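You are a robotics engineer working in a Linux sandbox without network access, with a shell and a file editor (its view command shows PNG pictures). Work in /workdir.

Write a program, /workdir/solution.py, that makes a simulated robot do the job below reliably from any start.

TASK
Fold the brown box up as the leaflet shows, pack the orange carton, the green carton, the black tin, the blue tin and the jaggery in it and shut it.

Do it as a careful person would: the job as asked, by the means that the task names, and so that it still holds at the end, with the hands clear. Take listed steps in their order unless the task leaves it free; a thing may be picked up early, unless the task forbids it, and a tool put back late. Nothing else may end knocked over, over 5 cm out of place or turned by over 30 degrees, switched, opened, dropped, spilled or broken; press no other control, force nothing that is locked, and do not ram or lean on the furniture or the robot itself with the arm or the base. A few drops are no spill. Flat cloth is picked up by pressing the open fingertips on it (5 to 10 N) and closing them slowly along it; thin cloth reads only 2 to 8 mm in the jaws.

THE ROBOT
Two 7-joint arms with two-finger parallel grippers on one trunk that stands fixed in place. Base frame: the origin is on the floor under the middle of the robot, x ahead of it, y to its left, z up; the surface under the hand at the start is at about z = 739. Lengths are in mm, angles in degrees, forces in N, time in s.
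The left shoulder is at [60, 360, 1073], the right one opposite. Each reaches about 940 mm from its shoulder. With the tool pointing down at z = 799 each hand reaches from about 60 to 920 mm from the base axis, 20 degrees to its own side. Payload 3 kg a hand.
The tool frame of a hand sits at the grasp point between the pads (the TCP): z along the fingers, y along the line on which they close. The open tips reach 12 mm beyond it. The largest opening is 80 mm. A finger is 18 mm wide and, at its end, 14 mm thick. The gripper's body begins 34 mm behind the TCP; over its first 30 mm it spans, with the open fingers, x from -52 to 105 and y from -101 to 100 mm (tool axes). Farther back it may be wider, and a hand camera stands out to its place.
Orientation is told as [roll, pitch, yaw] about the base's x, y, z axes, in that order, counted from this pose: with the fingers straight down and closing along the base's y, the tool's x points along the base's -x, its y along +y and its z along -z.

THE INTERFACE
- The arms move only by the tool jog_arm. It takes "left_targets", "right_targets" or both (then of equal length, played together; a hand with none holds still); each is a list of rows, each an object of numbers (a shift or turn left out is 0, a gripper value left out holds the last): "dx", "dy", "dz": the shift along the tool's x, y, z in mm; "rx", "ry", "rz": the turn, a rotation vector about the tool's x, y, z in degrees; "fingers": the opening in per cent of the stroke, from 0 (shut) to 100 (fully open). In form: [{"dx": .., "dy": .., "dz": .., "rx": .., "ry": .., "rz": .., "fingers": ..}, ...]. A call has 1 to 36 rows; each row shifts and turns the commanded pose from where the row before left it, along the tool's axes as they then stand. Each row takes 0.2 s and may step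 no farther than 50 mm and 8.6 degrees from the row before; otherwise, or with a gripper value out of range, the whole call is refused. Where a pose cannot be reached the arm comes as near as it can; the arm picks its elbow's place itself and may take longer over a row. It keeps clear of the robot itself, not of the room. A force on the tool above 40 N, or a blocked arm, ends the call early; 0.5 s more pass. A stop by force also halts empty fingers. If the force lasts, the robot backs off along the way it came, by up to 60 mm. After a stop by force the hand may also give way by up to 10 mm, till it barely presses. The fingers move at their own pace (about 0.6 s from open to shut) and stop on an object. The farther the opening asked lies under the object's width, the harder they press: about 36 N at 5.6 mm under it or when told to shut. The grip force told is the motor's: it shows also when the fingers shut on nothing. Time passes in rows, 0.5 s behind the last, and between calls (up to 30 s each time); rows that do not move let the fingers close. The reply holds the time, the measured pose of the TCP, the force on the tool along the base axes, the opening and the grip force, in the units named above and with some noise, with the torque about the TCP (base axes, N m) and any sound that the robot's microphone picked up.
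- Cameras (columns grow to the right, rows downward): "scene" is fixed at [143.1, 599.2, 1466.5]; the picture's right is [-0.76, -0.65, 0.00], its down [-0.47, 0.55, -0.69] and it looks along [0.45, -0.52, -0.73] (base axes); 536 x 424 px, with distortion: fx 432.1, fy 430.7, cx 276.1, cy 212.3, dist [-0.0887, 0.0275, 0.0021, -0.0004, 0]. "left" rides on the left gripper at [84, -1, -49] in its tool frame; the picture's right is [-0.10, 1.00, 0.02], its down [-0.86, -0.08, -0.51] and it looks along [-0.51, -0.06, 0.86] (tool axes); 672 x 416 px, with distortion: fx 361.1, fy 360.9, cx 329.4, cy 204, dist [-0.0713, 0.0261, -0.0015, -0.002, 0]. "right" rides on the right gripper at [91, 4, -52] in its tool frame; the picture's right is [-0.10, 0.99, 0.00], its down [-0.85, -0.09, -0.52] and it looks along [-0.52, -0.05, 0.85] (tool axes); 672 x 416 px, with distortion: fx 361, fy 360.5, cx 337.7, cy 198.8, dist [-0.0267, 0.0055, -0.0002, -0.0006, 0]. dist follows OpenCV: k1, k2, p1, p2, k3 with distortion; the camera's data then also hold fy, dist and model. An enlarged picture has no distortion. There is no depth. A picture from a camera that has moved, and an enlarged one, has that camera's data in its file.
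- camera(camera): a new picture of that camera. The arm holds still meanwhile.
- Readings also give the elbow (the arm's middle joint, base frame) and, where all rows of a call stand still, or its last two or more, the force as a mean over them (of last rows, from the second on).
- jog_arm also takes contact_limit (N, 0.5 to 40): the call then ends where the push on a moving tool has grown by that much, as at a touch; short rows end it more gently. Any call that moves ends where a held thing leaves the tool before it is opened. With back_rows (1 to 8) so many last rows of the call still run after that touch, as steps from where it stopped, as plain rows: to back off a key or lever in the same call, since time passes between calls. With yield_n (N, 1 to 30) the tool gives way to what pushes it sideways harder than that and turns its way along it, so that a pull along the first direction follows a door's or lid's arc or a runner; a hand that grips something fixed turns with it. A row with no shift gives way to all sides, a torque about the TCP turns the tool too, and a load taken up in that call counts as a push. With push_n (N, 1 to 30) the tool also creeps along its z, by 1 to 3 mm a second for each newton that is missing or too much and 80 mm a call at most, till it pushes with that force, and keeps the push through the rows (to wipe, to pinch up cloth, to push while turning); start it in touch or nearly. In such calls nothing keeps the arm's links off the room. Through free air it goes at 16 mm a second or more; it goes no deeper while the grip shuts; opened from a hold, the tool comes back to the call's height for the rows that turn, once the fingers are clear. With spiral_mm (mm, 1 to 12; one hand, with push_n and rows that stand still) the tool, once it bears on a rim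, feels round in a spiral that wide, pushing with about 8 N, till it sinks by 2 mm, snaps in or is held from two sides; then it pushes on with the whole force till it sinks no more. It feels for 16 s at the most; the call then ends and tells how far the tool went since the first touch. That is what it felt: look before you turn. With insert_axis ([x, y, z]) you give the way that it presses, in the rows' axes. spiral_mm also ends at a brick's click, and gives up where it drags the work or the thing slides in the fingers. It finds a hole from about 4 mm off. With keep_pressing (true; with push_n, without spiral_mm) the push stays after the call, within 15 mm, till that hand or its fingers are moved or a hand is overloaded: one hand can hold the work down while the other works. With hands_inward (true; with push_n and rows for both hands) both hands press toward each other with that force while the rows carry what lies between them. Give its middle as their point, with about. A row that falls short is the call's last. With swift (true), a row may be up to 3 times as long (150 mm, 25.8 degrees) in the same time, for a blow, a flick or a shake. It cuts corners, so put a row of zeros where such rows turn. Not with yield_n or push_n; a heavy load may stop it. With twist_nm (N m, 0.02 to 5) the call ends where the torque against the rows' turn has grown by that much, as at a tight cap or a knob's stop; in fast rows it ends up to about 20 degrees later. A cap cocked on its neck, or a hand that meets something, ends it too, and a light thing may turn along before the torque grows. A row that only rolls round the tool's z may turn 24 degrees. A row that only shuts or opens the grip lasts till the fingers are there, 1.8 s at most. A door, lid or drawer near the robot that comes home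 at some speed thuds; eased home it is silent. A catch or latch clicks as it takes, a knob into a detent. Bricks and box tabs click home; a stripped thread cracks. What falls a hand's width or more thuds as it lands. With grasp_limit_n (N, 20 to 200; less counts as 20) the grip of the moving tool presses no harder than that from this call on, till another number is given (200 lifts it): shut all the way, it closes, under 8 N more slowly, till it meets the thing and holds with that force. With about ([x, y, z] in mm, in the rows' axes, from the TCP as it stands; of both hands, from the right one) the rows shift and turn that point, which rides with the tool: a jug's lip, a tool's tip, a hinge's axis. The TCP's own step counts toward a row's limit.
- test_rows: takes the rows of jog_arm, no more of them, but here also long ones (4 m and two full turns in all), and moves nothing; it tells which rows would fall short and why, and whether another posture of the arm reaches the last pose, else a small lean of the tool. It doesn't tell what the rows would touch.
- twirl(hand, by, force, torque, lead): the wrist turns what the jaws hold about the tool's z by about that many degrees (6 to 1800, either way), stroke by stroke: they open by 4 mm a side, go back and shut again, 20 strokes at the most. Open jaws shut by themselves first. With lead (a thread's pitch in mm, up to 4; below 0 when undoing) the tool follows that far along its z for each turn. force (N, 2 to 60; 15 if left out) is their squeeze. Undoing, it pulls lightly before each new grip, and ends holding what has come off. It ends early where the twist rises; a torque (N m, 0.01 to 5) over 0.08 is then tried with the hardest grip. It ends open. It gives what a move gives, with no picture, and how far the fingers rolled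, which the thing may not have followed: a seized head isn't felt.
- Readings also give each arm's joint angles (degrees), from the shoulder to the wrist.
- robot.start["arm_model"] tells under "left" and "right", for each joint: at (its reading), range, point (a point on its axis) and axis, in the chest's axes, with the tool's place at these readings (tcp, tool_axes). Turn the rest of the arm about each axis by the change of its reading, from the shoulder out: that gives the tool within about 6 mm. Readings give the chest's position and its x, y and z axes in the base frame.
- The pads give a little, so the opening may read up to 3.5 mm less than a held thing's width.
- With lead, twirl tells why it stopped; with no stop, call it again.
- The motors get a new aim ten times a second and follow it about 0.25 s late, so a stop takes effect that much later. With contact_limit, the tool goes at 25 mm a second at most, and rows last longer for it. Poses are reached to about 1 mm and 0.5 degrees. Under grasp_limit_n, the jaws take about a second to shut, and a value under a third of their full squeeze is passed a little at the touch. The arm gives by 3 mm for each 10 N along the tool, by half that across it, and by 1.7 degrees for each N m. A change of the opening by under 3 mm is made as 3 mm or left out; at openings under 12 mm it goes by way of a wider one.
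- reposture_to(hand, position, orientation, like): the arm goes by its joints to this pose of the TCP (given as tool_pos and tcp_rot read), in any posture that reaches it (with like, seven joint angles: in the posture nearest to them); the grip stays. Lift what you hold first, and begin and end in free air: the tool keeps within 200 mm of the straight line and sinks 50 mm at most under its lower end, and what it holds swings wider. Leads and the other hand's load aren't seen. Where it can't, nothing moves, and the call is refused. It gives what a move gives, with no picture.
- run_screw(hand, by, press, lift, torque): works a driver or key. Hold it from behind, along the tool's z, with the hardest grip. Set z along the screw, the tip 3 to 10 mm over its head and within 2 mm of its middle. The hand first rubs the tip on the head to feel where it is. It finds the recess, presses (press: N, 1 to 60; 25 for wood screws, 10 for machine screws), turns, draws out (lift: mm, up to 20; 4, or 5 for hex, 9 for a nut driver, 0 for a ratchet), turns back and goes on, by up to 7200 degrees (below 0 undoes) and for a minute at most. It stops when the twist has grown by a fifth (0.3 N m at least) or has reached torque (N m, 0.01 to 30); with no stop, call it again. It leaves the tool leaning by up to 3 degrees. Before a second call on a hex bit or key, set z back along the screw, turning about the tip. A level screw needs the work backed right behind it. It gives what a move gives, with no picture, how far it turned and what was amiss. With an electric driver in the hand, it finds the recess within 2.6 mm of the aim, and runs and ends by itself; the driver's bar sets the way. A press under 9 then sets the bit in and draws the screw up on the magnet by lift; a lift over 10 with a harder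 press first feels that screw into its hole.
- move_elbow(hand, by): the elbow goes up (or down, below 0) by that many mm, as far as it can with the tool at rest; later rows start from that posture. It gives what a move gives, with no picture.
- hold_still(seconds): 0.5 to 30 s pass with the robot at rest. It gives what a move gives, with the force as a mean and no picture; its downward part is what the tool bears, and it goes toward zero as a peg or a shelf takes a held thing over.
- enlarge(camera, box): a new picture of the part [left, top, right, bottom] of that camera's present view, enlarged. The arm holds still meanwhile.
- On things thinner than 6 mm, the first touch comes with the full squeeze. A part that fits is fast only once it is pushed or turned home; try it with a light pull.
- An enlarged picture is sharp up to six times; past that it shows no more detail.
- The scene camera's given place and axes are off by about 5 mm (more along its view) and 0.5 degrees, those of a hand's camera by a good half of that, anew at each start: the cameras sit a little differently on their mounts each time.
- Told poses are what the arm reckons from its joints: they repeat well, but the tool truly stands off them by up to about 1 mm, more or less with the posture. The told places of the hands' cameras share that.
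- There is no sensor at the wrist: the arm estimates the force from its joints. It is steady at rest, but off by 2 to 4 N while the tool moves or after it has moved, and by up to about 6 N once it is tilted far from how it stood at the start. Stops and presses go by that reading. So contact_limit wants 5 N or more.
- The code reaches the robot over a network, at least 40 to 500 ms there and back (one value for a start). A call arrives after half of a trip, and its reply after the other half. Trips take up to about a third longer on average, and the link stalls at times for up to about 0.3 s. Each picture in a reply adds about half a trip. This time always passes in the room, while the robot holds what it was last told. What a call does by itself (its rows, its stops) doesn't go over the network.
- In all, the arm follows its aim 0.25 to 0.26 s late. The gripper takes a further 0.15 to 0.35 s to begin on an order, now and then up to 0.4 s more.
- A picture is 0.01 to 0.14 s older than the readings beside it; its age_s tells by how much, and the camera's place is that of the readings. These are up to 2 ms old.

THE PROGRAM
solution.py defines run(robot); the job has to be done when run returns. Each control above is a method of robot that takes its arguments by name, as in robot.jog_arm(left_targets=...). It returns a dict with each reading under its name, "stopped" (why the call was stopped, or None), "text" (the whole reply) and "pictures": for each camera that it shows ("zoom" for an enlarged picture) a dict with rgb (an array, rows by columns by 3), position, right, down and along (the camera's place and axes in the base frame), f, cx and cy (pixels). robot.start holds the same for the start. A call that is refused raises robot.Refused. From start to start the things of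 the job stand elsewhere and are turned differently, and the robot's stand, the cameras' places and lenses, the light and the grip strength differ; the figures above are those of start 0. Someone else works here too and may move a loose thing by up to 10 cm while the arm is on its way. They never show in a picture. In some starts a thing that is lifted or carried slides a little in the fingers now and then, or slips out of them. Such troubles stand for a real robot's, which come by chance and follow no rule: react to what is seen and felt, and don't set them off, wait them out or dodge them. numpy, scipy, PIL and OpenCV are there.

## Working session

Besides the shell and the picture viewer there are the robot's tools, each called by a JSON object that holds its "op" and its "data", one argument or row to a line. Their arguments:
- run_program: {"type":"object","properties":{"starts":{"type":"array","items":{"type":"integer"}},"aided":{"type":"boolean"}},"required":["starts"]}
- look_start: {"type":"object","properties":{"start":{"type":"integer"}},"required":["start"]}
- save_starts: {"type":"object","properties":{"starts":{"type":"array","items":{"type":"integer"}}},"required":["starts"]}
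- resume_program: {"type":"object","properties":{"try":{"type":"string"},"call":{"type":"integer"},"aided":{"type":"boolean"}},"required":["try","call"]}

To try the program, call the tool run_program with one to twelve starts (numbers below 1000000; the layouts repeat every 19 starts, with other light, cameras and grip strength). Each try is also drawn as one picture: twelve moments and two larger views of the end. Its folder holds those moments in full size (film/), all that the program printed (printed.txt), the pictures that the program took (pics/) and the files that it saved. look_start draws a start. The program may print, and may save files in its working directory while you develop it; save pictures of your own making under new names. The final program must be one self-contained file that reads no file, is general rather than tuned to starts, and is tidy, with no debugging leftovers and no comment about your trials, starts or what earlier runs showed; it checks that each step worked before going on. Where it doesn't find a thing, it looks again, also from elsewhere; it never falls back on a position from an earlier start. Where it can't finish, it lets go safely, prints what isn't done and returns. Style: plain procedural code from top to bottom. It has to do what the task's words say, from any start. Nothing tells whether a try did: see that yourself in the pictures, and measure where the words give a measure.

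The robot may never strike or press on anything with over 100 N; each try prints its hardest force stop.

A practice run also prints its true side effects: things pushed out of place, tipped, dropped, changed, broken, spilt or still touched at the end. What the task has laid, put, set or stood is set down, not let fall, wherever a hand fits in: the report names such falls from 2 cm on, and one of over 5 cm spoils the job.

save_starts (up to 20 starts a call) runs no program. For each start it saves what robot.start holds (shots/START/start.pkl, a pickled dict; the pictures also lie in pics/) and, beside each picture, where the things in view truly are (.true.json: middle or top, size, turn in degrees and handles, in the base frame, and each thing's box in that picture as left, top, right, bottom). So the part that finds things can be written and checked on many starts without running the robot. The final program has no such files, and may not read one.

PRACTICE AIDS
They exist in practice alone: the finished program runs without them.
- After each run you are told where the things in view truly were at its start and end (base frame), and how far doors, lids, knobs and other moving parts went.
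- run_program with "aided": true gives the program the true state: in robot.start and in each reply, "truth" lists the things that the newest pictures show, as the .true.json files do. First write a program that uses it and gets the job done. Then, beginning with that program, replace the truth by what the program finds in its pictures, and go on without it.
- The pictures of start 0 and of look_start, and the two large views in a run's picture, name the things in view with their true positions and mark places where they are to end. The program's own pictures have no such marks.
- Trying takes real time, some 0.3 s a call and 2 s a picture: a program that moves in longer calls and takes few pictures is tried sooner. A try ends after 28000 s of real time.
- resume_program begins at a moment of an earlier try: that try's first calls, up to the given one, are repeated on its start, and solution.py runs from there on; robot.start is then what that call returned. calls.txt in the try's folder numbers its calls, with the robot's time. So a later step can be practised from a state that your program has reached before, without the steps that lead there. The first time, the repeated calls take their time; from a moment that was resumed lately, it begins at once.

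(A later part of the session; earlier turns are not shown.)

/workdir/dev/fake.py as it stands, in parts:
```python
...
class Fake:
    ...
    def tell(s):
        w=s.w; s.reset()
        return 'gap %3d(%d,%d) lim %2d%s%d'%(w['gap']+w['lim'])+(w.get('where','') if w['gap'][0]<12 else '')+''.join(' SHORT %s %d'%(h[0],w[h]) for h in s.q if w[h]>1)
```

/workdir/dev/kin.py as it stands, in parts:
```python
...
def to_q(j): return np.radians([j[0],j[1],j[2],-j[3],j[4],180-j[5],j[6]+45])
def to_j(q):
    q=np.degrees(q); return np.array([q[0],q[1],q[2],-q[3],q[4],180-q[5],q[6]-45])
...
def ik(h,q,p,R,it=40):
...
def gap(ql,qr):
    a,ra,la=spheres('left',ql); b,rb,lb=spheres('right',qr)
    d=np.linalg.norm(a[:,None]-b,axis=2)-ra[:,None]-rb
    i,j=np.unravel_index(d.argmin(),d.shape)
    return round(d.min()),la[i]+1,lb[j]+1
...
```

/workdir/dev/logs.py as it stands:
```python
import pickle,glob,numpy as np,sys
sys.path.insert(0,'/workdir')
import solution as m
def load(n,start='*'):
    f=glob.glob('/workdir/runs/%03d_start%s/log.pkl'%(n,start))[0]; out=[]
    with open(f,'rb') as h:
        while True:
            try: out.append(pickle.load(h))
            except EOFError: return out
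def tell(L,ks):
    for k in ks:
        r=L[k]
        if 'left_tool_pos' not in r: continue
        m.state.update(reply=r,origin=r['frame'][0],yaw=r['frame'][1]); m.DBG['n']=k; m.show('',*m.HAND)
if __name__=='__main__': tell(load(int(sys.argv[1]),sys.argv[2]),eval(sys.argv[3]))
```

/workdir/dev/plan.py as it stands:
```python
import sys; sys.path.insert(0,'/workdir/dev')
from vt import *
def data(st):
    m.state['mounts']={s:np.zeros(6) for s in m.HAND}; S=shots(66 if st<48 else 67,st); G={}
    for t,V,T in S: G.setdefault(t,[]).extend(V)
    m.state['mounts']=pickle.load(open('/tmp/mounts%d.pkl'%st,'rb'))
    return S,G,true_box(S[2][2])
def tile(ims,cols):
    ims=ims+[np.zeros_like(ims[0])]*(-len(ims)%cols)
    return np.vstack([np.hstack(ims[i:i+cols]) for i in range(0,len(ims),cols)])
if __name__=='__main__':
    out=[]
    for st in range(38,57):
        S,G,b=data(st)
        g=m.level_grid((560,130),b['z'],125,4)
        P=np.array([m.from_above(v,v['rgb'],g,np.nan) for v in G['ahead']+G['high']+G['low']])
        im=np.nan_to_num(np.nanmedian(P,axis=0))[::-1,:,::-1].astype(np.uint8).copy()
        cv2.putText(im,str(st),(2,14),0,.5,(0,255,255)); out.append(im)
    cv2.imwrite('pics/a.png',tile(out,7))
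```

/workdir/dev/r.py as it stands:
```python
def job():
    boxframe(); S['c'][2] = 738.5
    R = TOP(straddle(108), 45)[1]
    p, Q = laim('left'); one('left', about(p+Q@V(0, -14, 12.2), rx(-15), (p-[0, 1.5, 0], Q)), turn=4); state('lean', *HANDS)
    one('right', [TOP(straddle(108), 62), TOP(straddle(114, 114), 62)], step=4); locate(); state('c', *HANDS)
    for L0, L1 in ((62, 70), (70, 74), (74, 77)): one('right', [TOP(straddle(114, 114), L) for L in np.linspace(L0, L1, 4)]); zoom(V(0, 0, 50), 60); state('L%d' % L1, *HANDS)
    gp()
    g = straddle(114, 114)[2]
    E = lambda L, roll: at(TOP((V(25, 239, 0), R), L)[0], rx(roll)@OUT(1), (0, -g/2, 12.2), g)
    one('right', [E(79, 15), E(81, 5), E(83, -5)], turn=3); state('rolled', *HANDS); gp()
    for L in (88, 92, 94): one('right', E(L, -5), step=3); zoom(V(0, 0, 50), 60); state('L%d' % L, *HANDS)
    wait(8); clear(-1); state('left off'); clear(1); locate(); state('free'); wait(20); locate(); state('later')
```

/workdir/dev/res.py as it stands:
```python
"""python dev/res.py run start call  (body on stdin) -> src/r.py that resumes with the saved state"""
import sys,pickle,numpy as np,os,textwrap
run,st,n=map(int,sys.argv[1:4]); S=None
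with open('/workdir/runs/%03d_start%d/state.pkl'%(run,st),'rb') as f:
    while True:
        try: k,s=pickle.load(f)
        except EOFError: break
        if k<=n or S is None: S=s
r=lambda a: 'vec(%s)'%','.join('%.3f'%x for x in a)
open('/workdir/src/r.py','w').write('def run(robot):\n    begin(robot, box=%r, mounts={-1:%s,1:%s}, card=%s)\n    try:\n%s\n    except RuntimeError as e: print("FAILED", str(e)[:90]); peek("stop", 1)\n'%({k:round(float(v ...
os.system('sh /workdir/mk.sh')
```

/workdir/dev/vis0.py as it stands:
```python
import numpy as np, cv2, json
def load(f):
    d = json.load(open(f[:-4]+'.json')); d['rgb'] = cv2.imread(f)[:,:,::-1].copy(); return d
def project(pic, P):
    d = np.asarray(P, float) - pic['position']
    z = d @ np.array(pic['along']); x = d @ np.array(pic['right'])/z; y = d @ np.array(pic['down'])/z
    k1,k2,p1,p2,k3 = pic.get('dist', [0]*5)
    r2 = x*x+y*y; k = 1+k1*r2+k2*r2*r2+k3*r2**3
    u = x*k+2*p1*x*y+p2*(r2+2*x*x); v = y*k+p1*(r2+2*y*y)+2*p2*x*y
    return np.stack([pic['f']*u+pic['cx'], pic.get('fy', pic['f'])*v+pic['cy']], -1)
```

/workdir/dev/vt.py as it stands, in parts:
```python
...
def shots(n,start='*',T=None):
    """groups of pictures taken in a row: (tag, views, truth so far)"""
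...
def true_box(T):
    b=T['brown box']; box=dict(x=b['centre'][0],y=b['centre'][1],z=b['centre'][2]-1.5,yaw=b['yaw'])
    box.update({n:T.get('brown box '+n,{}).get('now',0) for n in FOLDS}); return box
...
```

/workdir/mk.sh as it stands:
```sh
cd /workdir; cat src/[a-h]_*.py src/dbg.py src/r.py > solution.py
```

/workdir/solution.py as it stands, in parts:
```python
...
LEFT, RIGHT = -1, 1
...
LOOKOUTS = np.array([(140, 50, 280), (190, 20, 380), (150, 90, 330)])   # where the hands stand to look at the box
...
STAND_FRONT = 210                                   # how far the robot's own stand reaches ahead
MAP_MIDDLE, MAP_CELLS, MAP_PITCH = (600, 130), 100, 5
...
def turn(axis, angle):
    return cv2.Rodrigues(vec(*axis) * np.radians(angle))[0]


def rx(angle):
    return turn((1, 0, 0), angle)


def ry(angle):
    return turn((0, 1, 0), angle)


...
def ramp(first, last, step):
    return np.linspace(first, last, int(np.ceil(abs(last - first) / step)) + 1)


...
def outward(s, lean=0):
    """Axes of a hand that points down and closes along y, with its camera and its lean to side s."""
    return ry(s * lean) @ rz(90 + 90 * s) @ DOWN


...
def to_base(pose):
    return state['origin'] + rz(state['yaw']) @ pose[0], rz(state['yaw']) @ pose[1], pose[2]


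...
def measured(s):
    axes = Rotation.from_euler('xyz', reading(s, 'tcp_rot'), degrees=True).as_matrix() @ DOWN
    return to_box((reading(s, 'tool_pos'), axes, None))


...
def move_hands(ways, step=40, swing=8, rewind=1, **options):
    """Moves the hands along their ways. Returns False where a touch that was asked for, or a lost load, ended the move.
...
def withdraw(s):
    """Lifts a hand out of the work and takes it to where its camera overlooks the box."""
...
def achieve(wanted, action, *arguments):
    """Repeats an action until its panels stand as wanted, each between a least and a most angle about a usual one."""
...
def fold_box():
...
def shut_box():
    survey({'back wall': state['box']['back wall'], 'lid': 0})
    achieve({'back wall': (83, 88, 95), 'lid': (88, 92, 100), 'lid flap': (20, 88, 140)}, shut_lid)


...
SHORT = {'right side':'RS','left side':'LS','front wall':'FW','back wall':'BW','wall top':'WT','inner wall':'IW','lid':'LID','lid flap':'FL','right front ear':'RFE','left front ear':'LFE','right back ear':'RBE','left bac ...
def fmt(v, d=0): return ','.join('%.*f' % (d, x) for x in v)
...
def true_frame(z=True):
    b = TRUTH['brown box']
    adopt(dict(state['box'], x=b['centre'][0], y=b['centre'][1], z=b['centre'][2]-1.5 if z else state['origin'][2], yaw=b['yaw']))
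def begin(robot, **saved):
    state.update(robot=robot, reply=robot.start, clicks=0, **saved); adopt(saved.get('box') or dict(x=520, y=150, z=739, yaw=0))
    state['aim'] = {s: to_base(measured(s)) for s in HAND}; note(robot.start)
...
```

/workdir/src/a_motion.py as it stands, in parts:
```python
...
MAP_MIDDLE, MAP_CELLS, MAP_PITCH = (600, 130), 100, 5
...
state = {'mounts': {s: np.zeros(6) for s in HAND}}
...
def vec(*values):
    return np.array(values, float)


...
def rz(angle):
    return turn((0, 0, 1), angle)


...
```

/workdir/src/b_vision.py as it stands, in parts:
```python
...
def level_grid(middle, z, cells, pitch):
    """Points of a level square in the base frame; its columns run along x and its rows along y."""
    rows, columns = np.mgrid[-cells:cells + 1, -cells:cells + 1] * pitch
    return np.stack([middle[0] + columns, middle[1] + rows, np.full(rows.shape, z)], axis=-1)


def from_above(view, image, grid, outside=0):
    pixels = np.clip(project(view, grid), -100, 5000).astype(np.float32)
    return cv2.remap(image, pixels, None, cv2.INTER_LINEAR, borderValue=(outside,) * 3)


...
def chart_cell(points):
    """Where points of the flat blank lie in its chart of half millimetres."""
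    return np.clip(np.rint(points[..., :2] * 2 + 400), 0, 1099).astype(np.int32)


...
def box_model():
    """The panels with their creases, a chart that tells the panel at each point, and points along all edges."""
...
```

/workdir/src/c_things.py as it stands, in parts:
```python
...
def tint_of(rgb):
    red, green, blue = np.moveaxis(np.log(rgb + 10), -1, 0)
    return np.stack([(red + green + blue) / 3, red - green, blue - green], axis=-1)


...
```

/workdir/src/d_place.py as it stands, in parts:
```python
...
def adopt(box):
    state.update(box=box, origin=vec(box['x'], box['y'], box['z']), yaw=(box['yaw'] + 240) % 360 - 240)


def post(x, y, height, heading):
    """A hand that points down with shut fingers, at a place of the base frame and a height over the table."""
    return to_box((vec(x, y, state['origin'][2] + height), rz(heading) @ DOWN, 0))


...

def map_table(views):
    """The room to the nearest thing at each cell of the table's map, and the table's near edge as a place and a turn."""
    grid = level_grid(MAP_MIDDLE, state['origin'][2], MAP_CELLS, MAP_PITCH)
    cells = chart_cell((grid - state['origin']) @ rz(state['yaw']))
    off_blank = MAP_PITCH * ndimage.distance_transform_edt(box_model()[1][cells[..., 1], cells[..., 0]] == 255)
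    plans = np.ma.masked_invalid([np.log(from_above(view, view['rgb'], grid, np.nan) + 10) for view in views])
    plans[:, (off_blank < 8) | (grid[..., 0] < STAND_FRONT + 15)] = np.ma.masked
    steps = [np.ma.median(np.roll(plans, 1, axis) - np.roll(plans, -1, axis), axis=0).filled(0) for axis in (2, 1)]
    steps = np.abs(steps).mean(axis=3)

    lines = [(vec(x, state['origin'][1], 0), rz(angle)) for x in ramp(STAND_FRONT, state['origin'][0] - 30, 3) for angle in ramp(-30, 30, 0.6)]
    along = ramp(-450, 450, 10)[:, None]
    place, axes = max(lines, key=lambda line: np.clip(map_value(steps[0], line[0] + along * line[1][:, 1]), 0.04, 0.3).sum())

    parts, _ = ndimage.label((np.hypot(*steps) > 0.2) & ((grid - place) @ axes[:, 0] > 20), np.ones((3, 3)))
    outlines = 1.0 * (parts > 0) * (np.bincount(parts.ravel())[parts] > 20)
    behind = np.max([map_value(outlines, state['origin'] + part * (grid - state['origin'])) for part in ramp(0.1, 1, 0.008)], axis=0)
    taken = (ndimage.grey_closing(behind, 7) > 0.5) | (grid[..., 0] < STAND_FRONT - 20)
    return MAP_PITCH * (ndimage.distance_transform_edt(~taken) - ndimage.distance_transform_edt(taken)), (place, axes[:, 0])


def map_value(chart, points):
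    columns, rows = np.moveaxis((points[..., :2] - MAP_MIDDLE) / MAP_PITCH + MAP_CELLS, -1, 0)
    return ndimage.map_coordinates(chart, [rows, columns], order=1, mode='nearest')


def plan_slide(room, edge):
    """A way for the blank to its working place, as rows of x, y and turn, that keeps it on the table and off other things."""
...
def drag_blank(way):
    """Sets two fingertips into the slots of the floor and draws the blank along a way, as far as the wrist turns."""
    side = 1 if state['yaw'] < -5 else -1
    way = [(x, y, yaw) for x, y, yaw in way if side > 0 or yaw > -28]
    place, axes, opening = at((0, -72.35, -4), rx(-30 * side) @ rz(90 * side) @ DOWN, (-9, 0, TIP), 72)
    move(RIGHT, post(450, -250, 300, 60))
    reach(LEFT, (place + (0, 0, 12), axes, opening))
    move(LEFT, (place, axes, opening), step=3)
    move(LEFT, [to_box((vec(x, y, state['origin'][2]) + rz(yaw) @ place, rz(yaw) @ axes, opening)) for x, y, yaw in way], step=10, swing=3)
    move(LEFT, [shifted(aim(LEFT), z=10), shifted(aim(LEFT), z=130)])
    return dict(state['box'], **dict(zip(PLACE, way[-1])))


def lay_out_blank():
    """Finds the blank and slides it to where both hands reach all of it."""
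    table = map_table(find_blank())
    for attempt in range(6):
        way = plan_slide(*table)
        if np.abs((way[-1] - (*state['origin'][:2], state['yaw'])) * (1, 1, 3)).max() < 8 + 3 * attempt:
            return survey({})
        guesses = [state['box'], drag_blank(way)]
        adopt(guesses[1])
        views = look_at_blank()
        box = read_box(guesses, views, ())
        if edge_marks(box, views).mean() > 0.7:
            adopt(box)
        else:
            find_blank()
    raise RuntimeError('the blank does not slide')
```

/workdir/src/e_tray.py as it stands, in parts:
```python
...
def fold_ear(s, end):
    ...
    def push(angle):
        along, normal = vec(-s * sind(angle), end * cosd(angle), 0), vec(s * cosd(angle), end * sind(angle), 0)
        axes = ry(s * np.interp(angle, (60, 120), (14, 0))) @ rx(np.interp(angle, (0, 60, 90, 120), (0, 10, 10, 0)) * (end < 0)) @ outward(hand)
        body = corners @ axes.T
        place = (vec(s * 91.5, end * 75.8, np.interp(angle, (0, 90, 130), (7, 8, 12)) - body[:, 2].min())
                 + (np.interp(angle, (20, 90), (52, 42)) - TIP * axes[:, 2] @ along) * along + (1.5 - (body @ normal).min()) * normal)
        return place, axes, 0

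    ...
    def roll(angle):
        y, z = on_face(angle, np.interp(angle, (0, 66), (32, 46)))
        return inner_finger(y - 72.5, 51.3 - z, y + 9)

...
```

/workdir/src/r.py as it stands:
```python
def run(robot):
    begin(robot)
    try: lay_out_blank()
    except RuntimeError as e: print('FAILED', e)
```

```bash
cd /workdir; cat dev/vt.py; cat runs/075_start13/pics/002_left.json; ls runs/075_start13/pics | grep png | tr '\n' ' '; head -14 runs/075_start13/calls.txt
```

```text
import sys; sys.path.insert(0,'/workdir/dev')
from logs import *
import vis0, cv2, time
FOLDS=[p[0] for p in m.box_model()[0][1:]]
def shots(n,start='*',T=None):
    """groups of pictures taken in a row: (tag, views, truth so far)"""
    L=load(n,start); d=glob.glob('/workdir/runs/%03d_start%s'%(n,start))[0]
    K=[k for k,r in enumerate(L) if k and 'taken' in r]
    fs=dict(zip(K,sorted(glob.glob(d+'/pics/*.png'),key=lambda f:int(f.split('/')[-1].split('_')[0]))[3 if glob.glob(d+'/pics/000_*') else 1:])); T=dict(T or {}); out=[]
    for k,r in enumerate(L):
        T.update({t['name']:t for t in r.get('truth') or []})
        if 'left_tool_pos' in r: m.state.update(reply=r,origin=r['frame'][0],yaw=r['frame'][1])
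        if k in fs and 'zoom' not in fs[k] and 'scene' not in fs[k]:
            if k-1 not in fs or not out: out.append([r['tag'],[],None])
            out[-1][1].append(m.as_view(1 if 'right' in fs[k] else -1,vis0.load(fs[k]))); out[-1][2]=dict(T)
    return out
def diff(a,b,tol=2): return ' '.join('%s %.1f'%(k,a[k]-b[k]) for k in ('x','y','z','yaw'))+' |'+''.join(' %s %d/%d'%(m.SHORT[k],round(a[k]),round(b[k])) for k in FOLDS if abs(a[k]-b[k])>tol)
def true_box(T):
    b=T['brown box']; box=dict(x=b['centre'][0],y=b['centre'][1],z=b['centre'][2]-1.5,yaw=b['yaw'])
    box.update({n:T.get('brown box '+n,{}).get('now',0) for n in FOLDS}); return box
def draw(box,views,k=1):
    out=[]
    for v,(P,t) in zip(views,m.box_edges(box,views)):
        im=cv2.resize(v['rgb'][:,:,::-1].astype(np.uint8),None,fx=k,fy=k,interpolation=cv2.INTER_CUBIC); s=m.showing(box,v,P)
        for (u,w),c in zip(m.project(v,P[s]),m.edge_marks(box,[v])): cv2.circle(im,(int((u+.5)*k*16-8),int((w+.5)*k*16-8)),18,(0,255*float(c),255*float(1-c)),-1,cv2.LINE_AA,4)
        out.append(im)
    return np.hstack(out)
{"position": [347.5, 331.4, 1100.3], "right": [-0.0257, 0.9995, -0.0178], "down": [0.8427, 0.0313, 0.5376], "along": [0.5379, -0.0013, -0.8431], "f": 424.3, "cx": 319.8, "cy": 211.7, "fy": 424.2, "dist": [-0.0671, 0.0201, -0.0003, 0.0012, 0], "model": "radial", "age_s": 0.089}000_left.png 000_right.png 000_scene.png 002_left.png 003_right.png 006_left.png 007_right.png 010_left.png 011_right.png 028_left.png 029_right.png 041_left.png 042_right.png 054_left.png 055_right.png 068_left.png 069_right.png 1 2.6 s jog_arm
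2 2.8 s camera
3 3.1 s camera
4 6.4 s jog_arm
5 6.5 s camera
6 6.9 s camera
7 14.7 s jog_arm
8 14.8 s camera
9 15.2 s camera
10 18.9 s jog_arm
11 20.7 s jog_arm
12 22.5 s jog_arm
13 24.8 s jog_arm
14 26.2 s jog_arm
```

```bash
cd /workdir; cat > dev/plan3.py <<'E'
"""plan3.py run start ... : table map and plan from a run's first pictures"""
import sys,warnings; sys.path.insert(0,'/workdir/dev'); warnings.simplefilter('ignore')
from plan import *
def one(run,st):
    m.state['mounts']={s:np.zeros(6) for s in m.HAND}; S=shots(run,st)[:3]
    m.state['mounts']=pickle.load(open('/workdir/runs/%03d_start%d/state.pkl'%(run,st),'rb'))[1]['mounts']
    b=true_box(S[2][2]); V=sum([s[1] for s in S],[])
    m.state.update(origin=m.vec(b['x'],b['y'],b['z']),yaw=b['yaw'])
    room,edge=m.map_table(V); way=m.plan_slide(room,edge)
    g=m.level_grid(m.MAP_MIDDLE,b['z'],250,2)
    im=np.nan_to_num(np.nanmedian([m.from_above(v,v['rgb'],g,np.nan) for v in V],axis=0))[:,:,::-1].astype(np.uint8).copy()
    im[np.abs(m.map_value(room,g))<5]=(0,0,255); im[np.abs((g-edge[0])@edge[1])<2]=(255,255,0)
    O=m.box_model()[4][~m.box_model()[3]]; x,y,a=way[-1]
    for u,w in ((O@m.rz(a).T+(x,y,0))[:,:2]-m.MAP_MIDDLE)/2+250: cv2.circle(im,(int(u),int(w)),1,(0,255,0),-1)
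    print(st,way[-1]); return im[::-1]
A=list(map(int,sys.argv[1:])); cv2.imwrite('/workdir/pics/a.png',tile([one(*A[i:i+2]) for i in range(0,len(A),2)],min(3,len(A)//2)))
E
OMP_NUM_THREADS=1 python dev/plan3.py 75 13
```

```text
13 [560.2 211.8 -88.3]
```

View /workdir/pics/a.png

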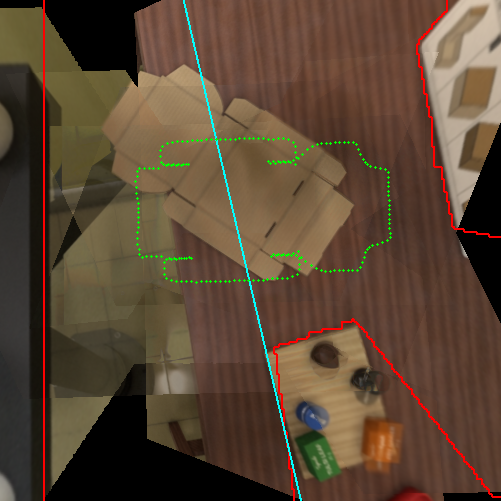

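```bash
cd /workdir; cat > dev/edge.py <<'E'
import sys,warnings,os; sys.path.insert(0,'/workdir/dev'); warnings.simplefilter('ignore')
from plan import *
from solution import *
from multiprocessing import Pool
def get(a):
    run,st=a; f='/tmp/plans_%d.pkl'%st
    if os.path.exists(f): return pickle.load(open(f,'rb'))
    if run: 
        m.state['mounts']={s:np.zeros(6) for s in m.HAND}; S=shots(run,st)[:3]
        m.state['mounts']=pickle.load(open('/workdir/runs/%03d_start%d/state.pkl'%(run,st),'rb'))[1]['mounts']; b=true_box(S[2][2]); V=sum([s[1] for s in S],[])
    else: S,G,b=data(st); V=G['ahead']+G['high']+G['low']
    V=[{k:v[k] for k in v if k not in ('ridges',)} for v in V]
    r=(st,b,V,dict(m.state['mounts'])); pickle.dump(r,open(f,'wb')); return r
def go(a):
    st,b,V,m.state['mounts']=get(a); adopt(b)
    room,edge=map_table(V); way=plan_slide(room,edge)
    g=level_grid(MAP_MIDDLE,b['z'],125,4)
    im=np.nan_to_num(np.nanmedian([from_above(v,v['rgb'],g,np.nan) for v in V],axis=0))[:,:,::-1]; im=np.clip(im*1.4,0,255).astype(np.uint8).copy()
    im[np.abs(map_value(room,g))<5]=(0,0,255); im[(np.abs((g-edge[0])@edge[1])<2.5)&(np.arange(251)[:,None]%8<3)]=(255,255,0)
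    O=box_model()[4][~box_model()[3]]; x,y,a=way[-1]
    for u,w in ((O@rz(a).T+(x,y,0))[:,:2]-MAP_MIDDLE)/4+125: cv2.circle(im,(int(u),int(w)),0,(0,255,0),-1)
    im=im[::-1,:200].copy(); cv2.putText(im,str(st),(2,14),0,.5,(0,255,255))
    return im,'%d(%d) %s e%.0f'%(st,st%19,fmt(way[-1]),(vec(x,y,0)-edge[0])@edge[1])
if __name__=='__main__':
    with Pool(2) as p: R=p.map(go,[(0,s) for s in range(38,57)]+[(75,13),(75,4),(74,9),(74,17),(74,5)])
    print(' | '.join(r[1] for r in R)); cv2.imwrite('/workdir/pics/a.png',tile([r[0] for r in R],8))
E
python - <<'E'
p='/workdir/src/d_place.py'; s=open(p).read()
a=s.index("    lines = [(vec(x, state['origin'][1], 0)"); b=s.index("    parts, _ = ndimage.label(")
s=s[:a]+"    place, inward = near_edge(np.ma.median(plans, axis=0))\n"+s[b:]
s=s.replace("    steps = np.abs(steps).mean(axis=3)\n\n","    steps = np.abs(steps).mean(axis=3)\n")
s=s.replace("((grid - place) @ axes[:, 0] > 20)","((grid - place) @ inward > 20)").replace("(place, axes[:, 0])","(place, inward)")
s=s.replace('''def map_table(views):
    """The room to the nearest thing at each cell of the table's map, and the table's near edge as a place and a turn."""''','''def near_edge(plan):
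    """A point of the table's near edge and the direction onto the table: where colour changes most across a straight line."""
    def contrast(line):
        changes = [map_value(layer, line[0] + (band * (1, 1, 0)) @ line[1].T) - map_value(layer, line[0] + (band * (-1, 1, 0)) @ line[1].T) for layer in layers]
        return np.nan_to_num(np.nanmedian(np.abs(np.median(changes, axis=1)).sum(axis=0)))

    red, green, blue = np.moveaxis(plan.filled(np.nan), -1, 0)
    layers = 0.4 * green, red - green, blue - green
    band = np.array([[(x, y, 0) for y in range(-450, 450, 15)] for x in (5, 10, 20, 30, 45)])
    lines = [(vec(x, state['origin'][1], 0), rz(angle)) for x in ramp(STAND_FRONT, state['origin'][0] - 30, 4) for angle in ramp(-30, 30, 1)]
    place, axes = max(lines, key=contrast)
    return place, axes[:, 0]


def map_table(views):
    """The room to the nearest thing at each cell of the table's map, and the table's near edge."""''')
open(p,'w').write(s)
E
sh mk.sh; time OMP_NUM_THREADS=1 python dev/edge.py
```

```text
38(0) 474,171,-77 e208 | 39(1) 516,183,-83 e296 | 40(2) 532,190,-83 e84 | 41(3) 468,157,-77 e213 | 42(4) 472,166,-79 e252 | 43(5) 449,216,-76 e211 | 44(6) 481,161,-75 e188 | 45(7) 501,192,-83 e96 | 46(8) 500,160,-77 e129 | 47(9) 433,194,-77 e181 | 48(10) 472,213,-78 e70 | 49(11) 474,159,-76 e159 | 50(12) 449,199,-75 e174 | 51(13) 481,161,-74 e207 | 52(14) 465,203,-83 e180 | 53(15) 472,156,-76 e146 | 54(16) 515,164,-80 e267 | 55(17) 505,203,-83 e99 | 56(18) 452,196,-75 e146 | 13(13) 532,171,-77 e87 | 4(4) 515,212,-77 e47 | 9(9) 439,189,-75 e195 | 17(17) 508,207,-82 e98 | 5(5) 450,214,-78 e165
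real	1m3.556s
user	1m49.399s
sys	0m5.632s
```

View /workdir/pics/a.png

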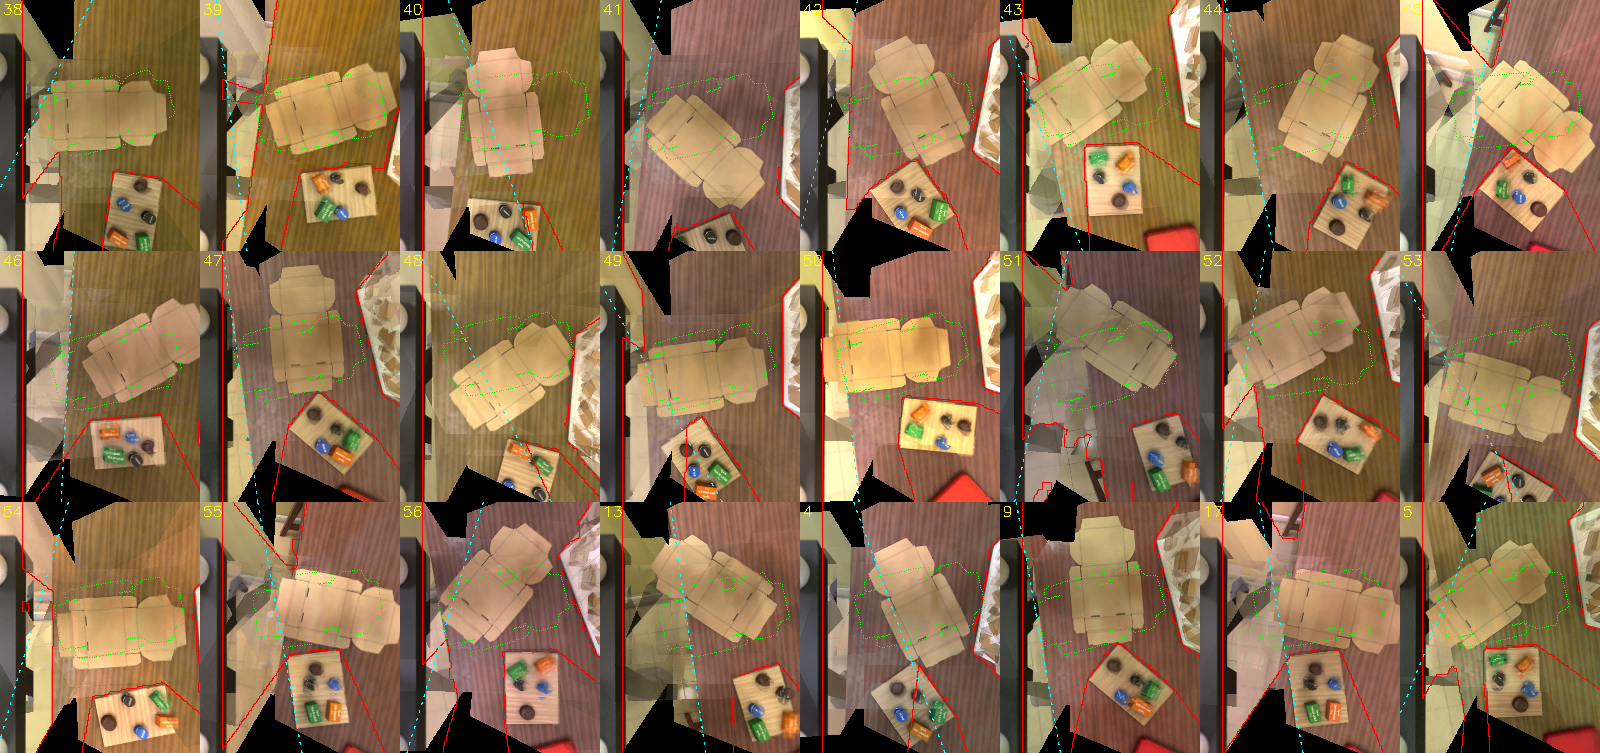

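```bash
cd /workdir; python - <<'E'
p='/workdir/src/d_place.py'; s=open(p).read()
a=s.index("def near_edge(plan):"); b=s.index("    outlines = 1.0 * (parts > 0)")
s=s[:a]+'''def map_table(views):
    """The room to the nearest thing at each cell of the table's map, and the table's near edge as a point and its inward direction."""
    def step(axis, span, weights):
        return np.abs(np.ma.median(np.roll(plans, span, axis) - np.roll(plans, -span, axis), axis=0).filled(0)) @ weights

    grid = level_grid(MAP_MIDDLE, state['origin'][2], MAP_CELLS, MAP_PITCH)
    cells = chart_cell((grid - state['origin']) @ rz(state['yaw']))
    off_blank = MAP_PITCH * ndimage.distance_transform_edt(box_model()[1][cells[..., 1], cells[..., 0]] == 255)
    plans = np.ma.masked_invalid([tint_of(from_above(view, view['rgb'], grid, np.nan)) for view in views])
    plans[:, (off_blank < 8) | (grid[..., 0] < STAND_FRONT + 15)] = np.ma.masked

    # The wood's grain changes the colour only narrowly, the table's edge does so widely too.
    contrast = np.minimum(step(2, 1, (0.5, 1, 1)), step(2, 3, (0.5, 1, 1)))
    lines = [(vec(x, state['origin'][1], 0), rz(angle)) for x in ramp(STAND_FRONT, state['origin'][0] - 30, 3) for angle in ramp(-30, 30, 0.6)]
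    along = ramp(-450, 450, 10)[:, None]
    scores = [np.clip(map_value(contrast, place + along * axes[:, 1]), 0.1, 0.4).sum() for place, axes in lines]
    place, axes = lines[np.argmax(scores)]
    state['margin'] = (max(scores) - 9.1, max(sc for sc, (p, a) in zip(scores, lines) if abs(p[0] - place[0]) > 40 and abs(a[0, 1] - axes[0, 1]) < 0.05) - 9.1)

    steps = np.hypot(step(1, 1, (1, 0.2, 0.2)), step(2, 1, (1, 0.2, 0.2)))
    parts, _ = ndimage.label((steps > 0.22) & ((grid - place) @ axes[:, 0] > 20), np.ones((3, 3)))
'''+s[b:]
s=s.replace("(place, inward)","(place, axes[:, 0])")
open(p,'w').write(s)
E
sed -i "s/return im,'%d(%d) %s e%.0f'%(st,st%19,/return im,fmt(state['margin'],1)+' %d(%d) %s e%.0f'%(st,st%19,/" dev/edge.py
sh mk.sh; time OMP_NUM_THREADS=1 python dev/edge.py
```

```text
8.5,0.2 38(0) 473,160,-76 e141 | 26.8,1.3 39(1) 479,161,-76 e144 | 16.9,2.1 40(2) 478,158,-75 e137 | 18.9,0.5 41(3) 471,158,-77 e192 | 22.6,3.5 42(4) 464,164,-74 e171 | 8.4,1.9 43(5) 448,216,-76 e174 | 11.4,2.4 44(6) 481,161,-75 e191 | 16.1,3.3 45(7) 512,202,-86 e87 | 20.4,3.0 46(8) 499,160,-77 e130 | 12.7,2.4 47(9) 439,189,-75 e181 | 3.4,0.1 48(10) 444,157,-75 e204 | 10.2,1.9 49(11) 473,159,-76 e196 | 10.7,0.2 50(12) 450,199,-75 e180 | 7.2,3.2 51(13) 532,174,-78 e88 | 8.5,0.2 52(14) 450,188,-75 e154 | 8.3,1.1 53(15) 472,156,-76 e195 | 15.4,2.1 54(16) 477,158,-76 e171 | 10.9,2.9 55(17) 526,204,-87 e77 | 7.9,0.1 56(18) 444,189,-72 e180 | 6.8,3.2 13(13) 533,173,-78 e87 | 16.0,2.7 4(4) 467,169,-74 e173 | 15.6,2.6 9(9) 438,189,-75 e181 | 7.3,2.6 17(17) 529,207,-83 e80 | 4.3,1.7 5(5) 450,214,-78 e177
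real	0m14.968s
user	0m26.266s
sys	0m0.713s
```

View /workdir/pics/a.png

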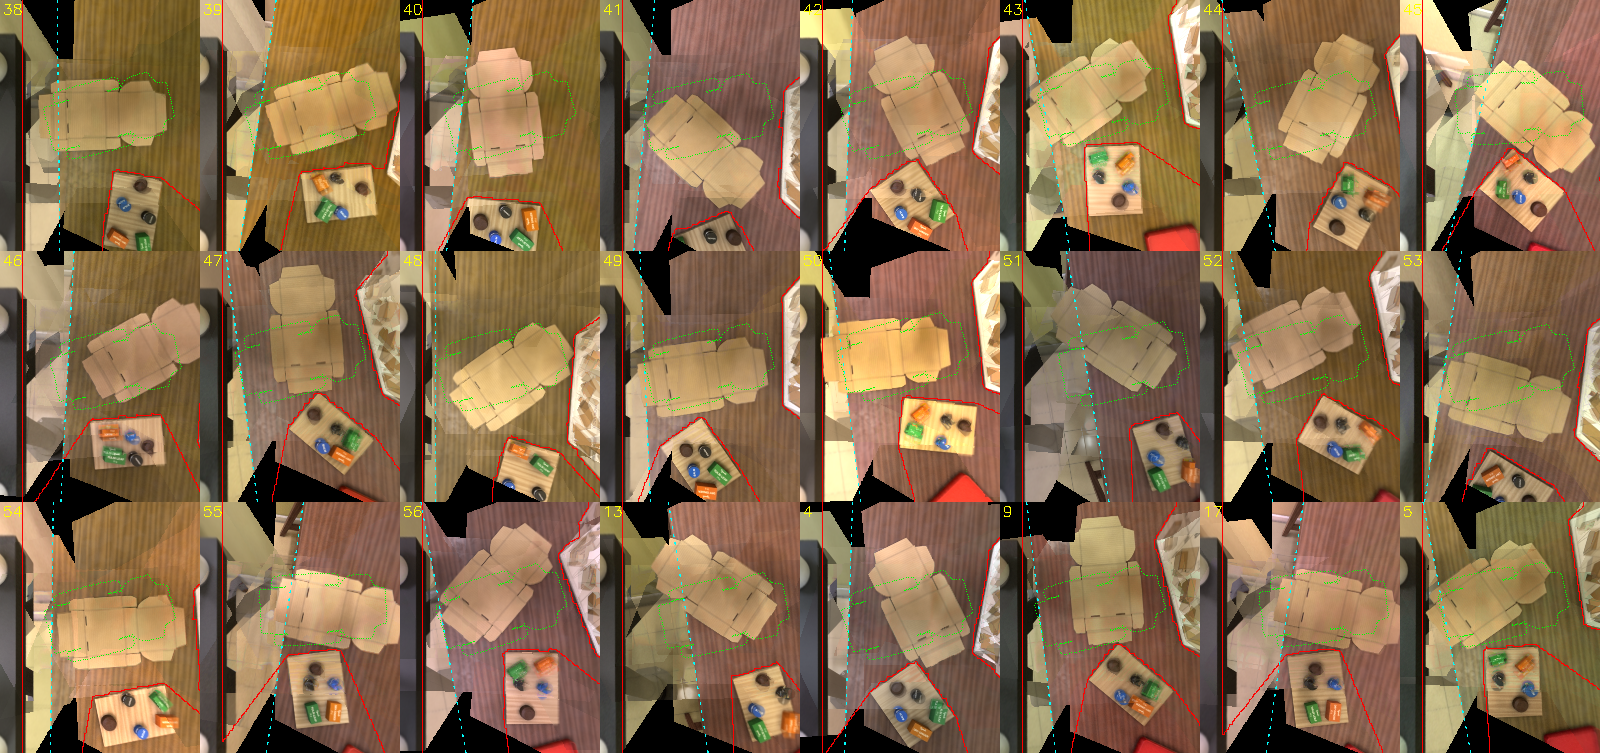

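```bash
cd /workdir; python - <<'E'
import re
def sub(p,*pairs):
    s=open('/workdir/src/'+p).read()
    for a,b in pairs:
        assert s.count(a)==1,(p,a,s.count(a)); s=s.replace(a,b)
    open('/workdir/src/'+p,'w').write(s)
s=open('src/d_place.py').read()
a=s.index("    scores = [np.clip"); b=s.index("\n    steps = np.hypot")
s=s[:a]+"    place, axes = max(lines, key=lambda line: np.clip(map_value(contrast, line[0] + along * line[1][:, 1]), 0.1, 0.4).sum())\n"+s[b:]
open('src/d_place.py','w').write(s)
sub('d_place.py',("for x, y, yaw in way], step=10, swing=3)","for x, y, yaw in way], step=7, swing=2)"),("for attempt in range(6):","for attempt in range(8):"),("< 8 + 3 * attempt","< 7 + attempt"))
sub('e_tray.py',("        axes = ry(s * np.interp(angle, (60, 120), (14, 0))) @ rx(","        lean = np.interp(angle, (-30, 20, 60, 120), (14 * (hand == s), 14, 14, 0))\n        axes = ry(s * lean) @ rx("))
E
cat > dev/ed.py <<'E'
def sub(p,*pairs):
    s=open('/workdir/src/'+p).read()
    for a,b in pairs:
        assert s.count(a)==1,(p,a,s.count(a)); s=s.replace(a,b)
    open('/workdir/src/'+p,'w').write(s)
def between(p,a,b,new):
    s=open('/workdir/src/'+p).read(); i=s.index(a); j=s.index(b,i+1) if b else len(s)
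    open('/workdir/src/'+p,'w').write(s[:i]+new+s[j:])
E
cat > dev/dry.py <<'E'
import sys; sys.path.insert(0,'/workdir'); sys.path.insert(0,'/workdir/dev')
import io, contextlib
from fake import *
import solution as m
from multiprocessing import Pool
ALL=[(473,160,-76),(448,216,-76),(512,202,-86),(499,160,-77),(436,189,-75),(444,157,-75),(532,174,-78),(529,207,-85),(444,189,-72),(448,216,-73)]
def go(a):
    m.DBG['log']='/dev/null'; f=Fake((a[0],a[1],740),a[2]); out=[]
    def mark(t):
        w=f.w; s=f.tell()
        if w['gap'][0]<(14 if w['gap'][1:]==(8,8) else 30) or w['lim'][0]<6 or 'SHORT' in s: out.append(t+' '+s)
    def survey(e):
        t=''.join(m.SHORT[k] for k in list(e)[-2:]); mark(t)
        for s in (1,-1): m.withdraw(s)
        m.move_hands({s: (m.LOOKOUTS[0] * (s, 1, 1), m.outward(s), 80) for s in m.HAND}); m.state['box'].update(e); mark(t+'w')
    m.mark=mark; m.require=lambda *a: None; m.survey=survey
    with contextlib.redirect_stdout(io.StringIO()):
        m.begin(f); m.true_frame(); m.move_hands({s: m.post(530,170-165*s,250,90*s) for s in m.HAND}); survey({}); exec(sys.argv[2] if len(sys.argv)>2 else 'fold_box(); shut_box()', vars(m))
    return '%s %s'%(a,' | '.join(out))
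if __name__=='__main__':
    with Pool(2) as p: print('\n'.join(p.map(go,eval(sys.argv[1]))))
E
: > src/r.py; sh mk.sh; time OMP_NUM_THREADS=1 python dev/dry.py ALL; grep -v " (" runs/074_start17/printed.txt | tail -12 | cut -c1-200
```

```text
(473, 160, -76) LSLFE gap  21(5,7) lim 31l4 | stop gap  28(5,7) lim 26l2
(448, 216, -76) LSLFE gap  23(5,7) lim 27l4 | stop gap  25(5,7) lim 29l2 | c gap  29(5,7) lim 30l2
(512, 202, -86) LSLFE gap  13(8,8) lim  7l4 | cw gap  47(8,8) lim  5r7 | stop gap  16(5,7) lim 23l2 | c gap  21(5,7) lim 25l2
(499, 160, -77) LSLFE gap  21(5,7) lim 36l4 | stop gap  25(5,7) lim 24l2 | c gap  29(5,7) lim 26l2
(436, 189, -75) LSLFE gap  21(5,7) lim 24l4 | stop gap  29(5,7) lim 29l2
(444, 157, -75) LSLFE gap  21(5,7) lim 26l4
(532, 174, -78) LSLFE gap  13(8,8) lim  8l4 | lfree gap  69(8,8) lim  0r4 SHORT r 8 | RWFL gap 112(3,5) lim -24r4 SHORT r 635 | RWFLw gap 151(8,6) lim -24r4 SHORT r 459 | stop gap  21(5,7) lim 22l2 | c gap  25(5,7) lim 24l2
(529, 207, -85) LSLFE gap  13(8,8) lim  9l4 | cw gap  49(8,8) lim  0r7 SHORT r 6 | stop gap  16(5,7) lim 22l2 | c gap  20(5,7) lim 24l2
(444, 189, -72) LSLFE gap  21(5,7) lim 24l4
(448, 216, -73) LSLFE gap  22(5,7) lim 25l4 | stop gap  27(5,7) lim 29l2
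  retry: the left wing is not between the fingers
300 trouble: l(-121.8,165.6,124.4)F(2,-2,0)g0.0 r(91.6,-46.7,28.3)F(-2,1,-1)g2.8 box(0,-1,2)y-0t0 LFE=90 IW=96 RFE=90 WT=83 FW=90 RS=90 LS=92 RBE=94 LBE=94 RW=95 BW=40 LW=87 FL=49
314 t704 box 530,208,-86 m0.76 err -0,1,-0,0 FW=99/90 BW=40 LW=86 RW=94 FL=48
460 trouble: l(-14.7,92.9,49.3)F(2,0,1)g70.1 r(6.3,-38.1,134.7)F(1,2,5)g43.1 box(0,-35,2)y1t0 LS=88 LBE=95 BW=87 LW=79 LID=42 FL=89
475 t962 box 495,207,-85 m0.74 err 1,1,-0,-1 FW=98/90 BW=47 FL=53 LID=22
499 trouble: l(-15.0,92.8,49.6)F(1,-0,0)g70.1 r(5.8,-32.2,135.9)F(1,2,8)g42.2 box(-0,-29,2)y6t0 LS=89 LBE=94 BW=88 LID=40 FL=99
  500 !! right hand out of reac .. row 1: the arm can't take that pose from this posture; short by 0.0 mm and 3.0 degrees)
  501 heard: thud, thud, thud
  502 heard: thud
513 t1038 box 383,275,-100 m0.39 err -42,177,740,10 LS=100/89 LBE=88/94 FW=100/90 BW=83/87 LW=90/79 FL=84/89 LID=0/39
516 t1043 box 525,94,-99 m0.30 err 100,-4,740,11 FW=97/90 BW=100/87 FL=67/89 LID=86/39
519 t1048 box 376,230,-99 m0.31 err -49,132,740,11 LS=97/89 RBE=86/94 LBE=88/94 FW=103/90 BW=63/87 FL=91 LID=91/39
real	0m18.558s
user	0m30.098s
sys	0m0.243s
```

```bash
cd /workdir; sed -i "s/if w\['gap'\]\[0\]<12 else/if w['gap'][0]<24 else/" dev/fake.py; OMP_NUM_THREADS=1 python dev/dry.py "[ALL[0],ALL[4],ALL[7]]"; grep '!!' runs/074_start{5,9}/printed.txt | head -5 | cut -c1-200;  cd dev; python logs.py 74 5 "range(112,120)" | cut -c1-100; python - <<'E'
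from logs import *
from kin import *
for run,st in ((69,0),(74,5),(74,9),(74,17)):
    L=load(run,st); G=[(gap(to_q(r['left_joint angles']),to_q(r['right_joint angles'])),k) for k,r in enumerate(L) if 'left_joint angles' in r]
    print(st,sorted(G)[:7])
E
```

```text
(473, 160, -76) LSLFE gap  21(5,7) lim 31l4[-102  200   10] [-147  -87   72] | stop gap  28(5,7) lim 26l2
(436, 189, -75) LSLFE gap  21(5,7) lim 24l4[-102  200   10] [-147  -87   72] | stop gap  29(5,7) lim 29l2
(529, 207, -85) LSLFE gap  13(8,8) lim  9l4[-47 -62  23] [91 43 27] | cw gap  49(8,8) lim  0r7 SHORT r 6 | stop gap  16(5,7) lim 22l2[-15  93  48] [ 10 -41 120] | c gap  20(5,7) lim 24l2[-15  93  48] [ 10 -42 117]
runs/074_start5/printed.txt:  116 !! right hand out of reac .. row 8: the arm would meet the other arm; short by 37.0 mm and 2.0 degrees)
runs/074_start5/printed.txt:  119 !! right hand out of reac .. row 6: the arm would meet the other arm; short by 11.0 mm and 0.0 degrees)
runs/074_start5/printed.txt:  120 !! right hand out of reac .. row 1: the arm would meet the other arm; short by 12.0 mm and 0.0 degrees)
runs/074_start5/printed.txt:  121 !! right hand out of reac .. row 1: the arm would meet the other arm; short by 12.0 mm and 0.0 degrees)
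runs/074_start5/printed.txt:  122 !! right hand out of reac .. row 1: the arm would meet the other arm; short by 12.0 mm and 0.0 degrees)
112 : l(-102.3,200.1,26.2)F(-2,-1,0)g74.6 r(139.8,49.4,279.9)F(-1,-3,-0)g80.0
113 : l(-101.9,199.9,16.8)F(0,-3,12)g74.6 r(139.9,49.3,279.9)F(-0,-3,-0)g80.0
114 : l(-101.9,199.9,16.8)F(0,-3,12)g74.6 r(100.6,-130.5,130.5)F(-1,0,1)g0.0
115 : l(-102.0,199.9,16.8)F(-1,-4,13)g74.6 r(-112.8,-96.4,82.1)F(1,-2,0)g0.0
117 : l(-102.0,199.9,16.8)F(0,-3,13)g74.6 r(-112.1,-96.3,82.5)F(0,-3,0)g30.0
118 : l(-102.0,199.9,16.8)F(1,-4,13)g74.6 r(-124.2,-96.2,136.7)F(-0,-2,0)g30.0
119 : l(-102.0,199.9,16.8)F(1,-3,13)g74.6 r(-124.3,-96.2,136.7)F(-0,-2,0)g30.0
0 []
5 [((21, 5, 8), 118), ((21, 5, 8), 119), ((21, 5, 8), 120), ((21, 5, 8), 121), ((21, 5, 8), 122), ((21, 5, 8), 123), ((21, 5, 8), 124)]
9 [((9, 5, 8), 128), ((9, 5, 8), 168), ((11, 5, 8), 148), ((13, 5, 8), 127), ((13, 5, 8), 167), ((14, 5, 8), 147), ((22, 8, 8), 107)]
17 [((9, 5, 7), 456), ((12, 5, 7), 495), ((14, 3, 6), 441), ((20, 8, 8), 118), ((21, 8, 8), 117), ((22, 8, 8), 221), ((22, 8, 8), 222)]
```

```bash
cd /workdir; python dev/res.py 74 5 111 <<'E'
achieve({'left side': (70, 84, 105), 'left front ear': (78, 92, 110)}, fold_ear, LEFT, -1)
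E
cd dev; python - <<'E'
from logs import *
from kin import *
from solution import *
for st,k in ((5,115),(9,124)):
    r=load(74,st)[k]; state.update(reply=r,origin=r['frame'][0],yaw=r['frame'][1]); ql,q0=to_q(r['left_joint angles']),to_q(r['right_joint angles'])
    print(st,to_j(ql).round(),to_j(q0).round(),measured(1)[0],gap(ql,q0))
    for p in ((-147,-87,72),(-147,-87,20),(-147,-100,66),(-150,-140,20),(-120,-165,20),(-135,-90,66)):
        print(p,[gap(ql,ik('right',q0,*to_base((vec(*p),ry(-l)@rz(h)@outward(1),0))[:2])[0]) for l,h in ((14,0),(0,0),(-12,0),(0,-30),(0,30))])
E
```

```text
5 [-55.  49.  45. 124. -44.  25. -53.] [ 45.  60.  38.  72. -42.  72. -18.] [-112.8  -96.4   82.1] (28, 2, 5)
(-147, -87, 72) [(7, 2, 5), (22, 5, 7), (25, 5, 7), (37, 5, 7), (39, 5, 7)]
(-147, -87, 20) [(34, 2, 5), (46, 5, 7), (50, 5, 7), (58, 5, 7), (58, 5, 6)]
(-147, -100, 66) [(2, 2, 5), (36, 5, 7), (39, 5, 7), (38, 2, 5), (44, 2, 5)]
(-150, -140, 20) [(11, 2, 5), (53, 2, 5), (85, 2, 6), (50, 2, 5), (56, 2, 5)]
(-120, -165, 20) [(26, 2, 5), (51, 2, 6), (85, 2, 6), (51, 2, 6), (51, 2, 6)]
(-135, -90, 66) [(15, 2, 5), (27, 5, 7), (33, 5, 7), (45, 5, 7), (39, 5, 7)]
9 [-52.  46.  44. 126. -44.  23. -50.] [ 45.  56.  36.  78. -40.  70. -16.] [-127.9  -93.3   78.4] (26, 2, 5)
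(-147, -87, 72) [(12, 2, 5), (22, 5, 7), (27, 5, 7), (39, 5, 7), (36, 5, 7)]
(-147, -87, 20) [(37, 2, 5), (45, 5, 7), (51, 5, 7), (60, 5, 7), (57, 5, 7)]
(-147, -100, 66) [(8, 2, 5), (36, 5, 7), (41, 5, 7), (49, 2, 5), (50, 5, 7)]
(-150, -140, 20) [(18, 2, 5), (54, 2, 6), (86, 2, 6), (54, 2, 6), (54, 2, 6)]
(-120, -165, 20) [(24, 2, 6), (51, 2, 6), (91, 2, 6), (51, 2, 6), (51, 2, 6)]
(-135, -90, 66) [(22, 2, 5), (28, 5, 7), (36, 5, 7), (48, 5, 7), (38, 5, 7)]
```

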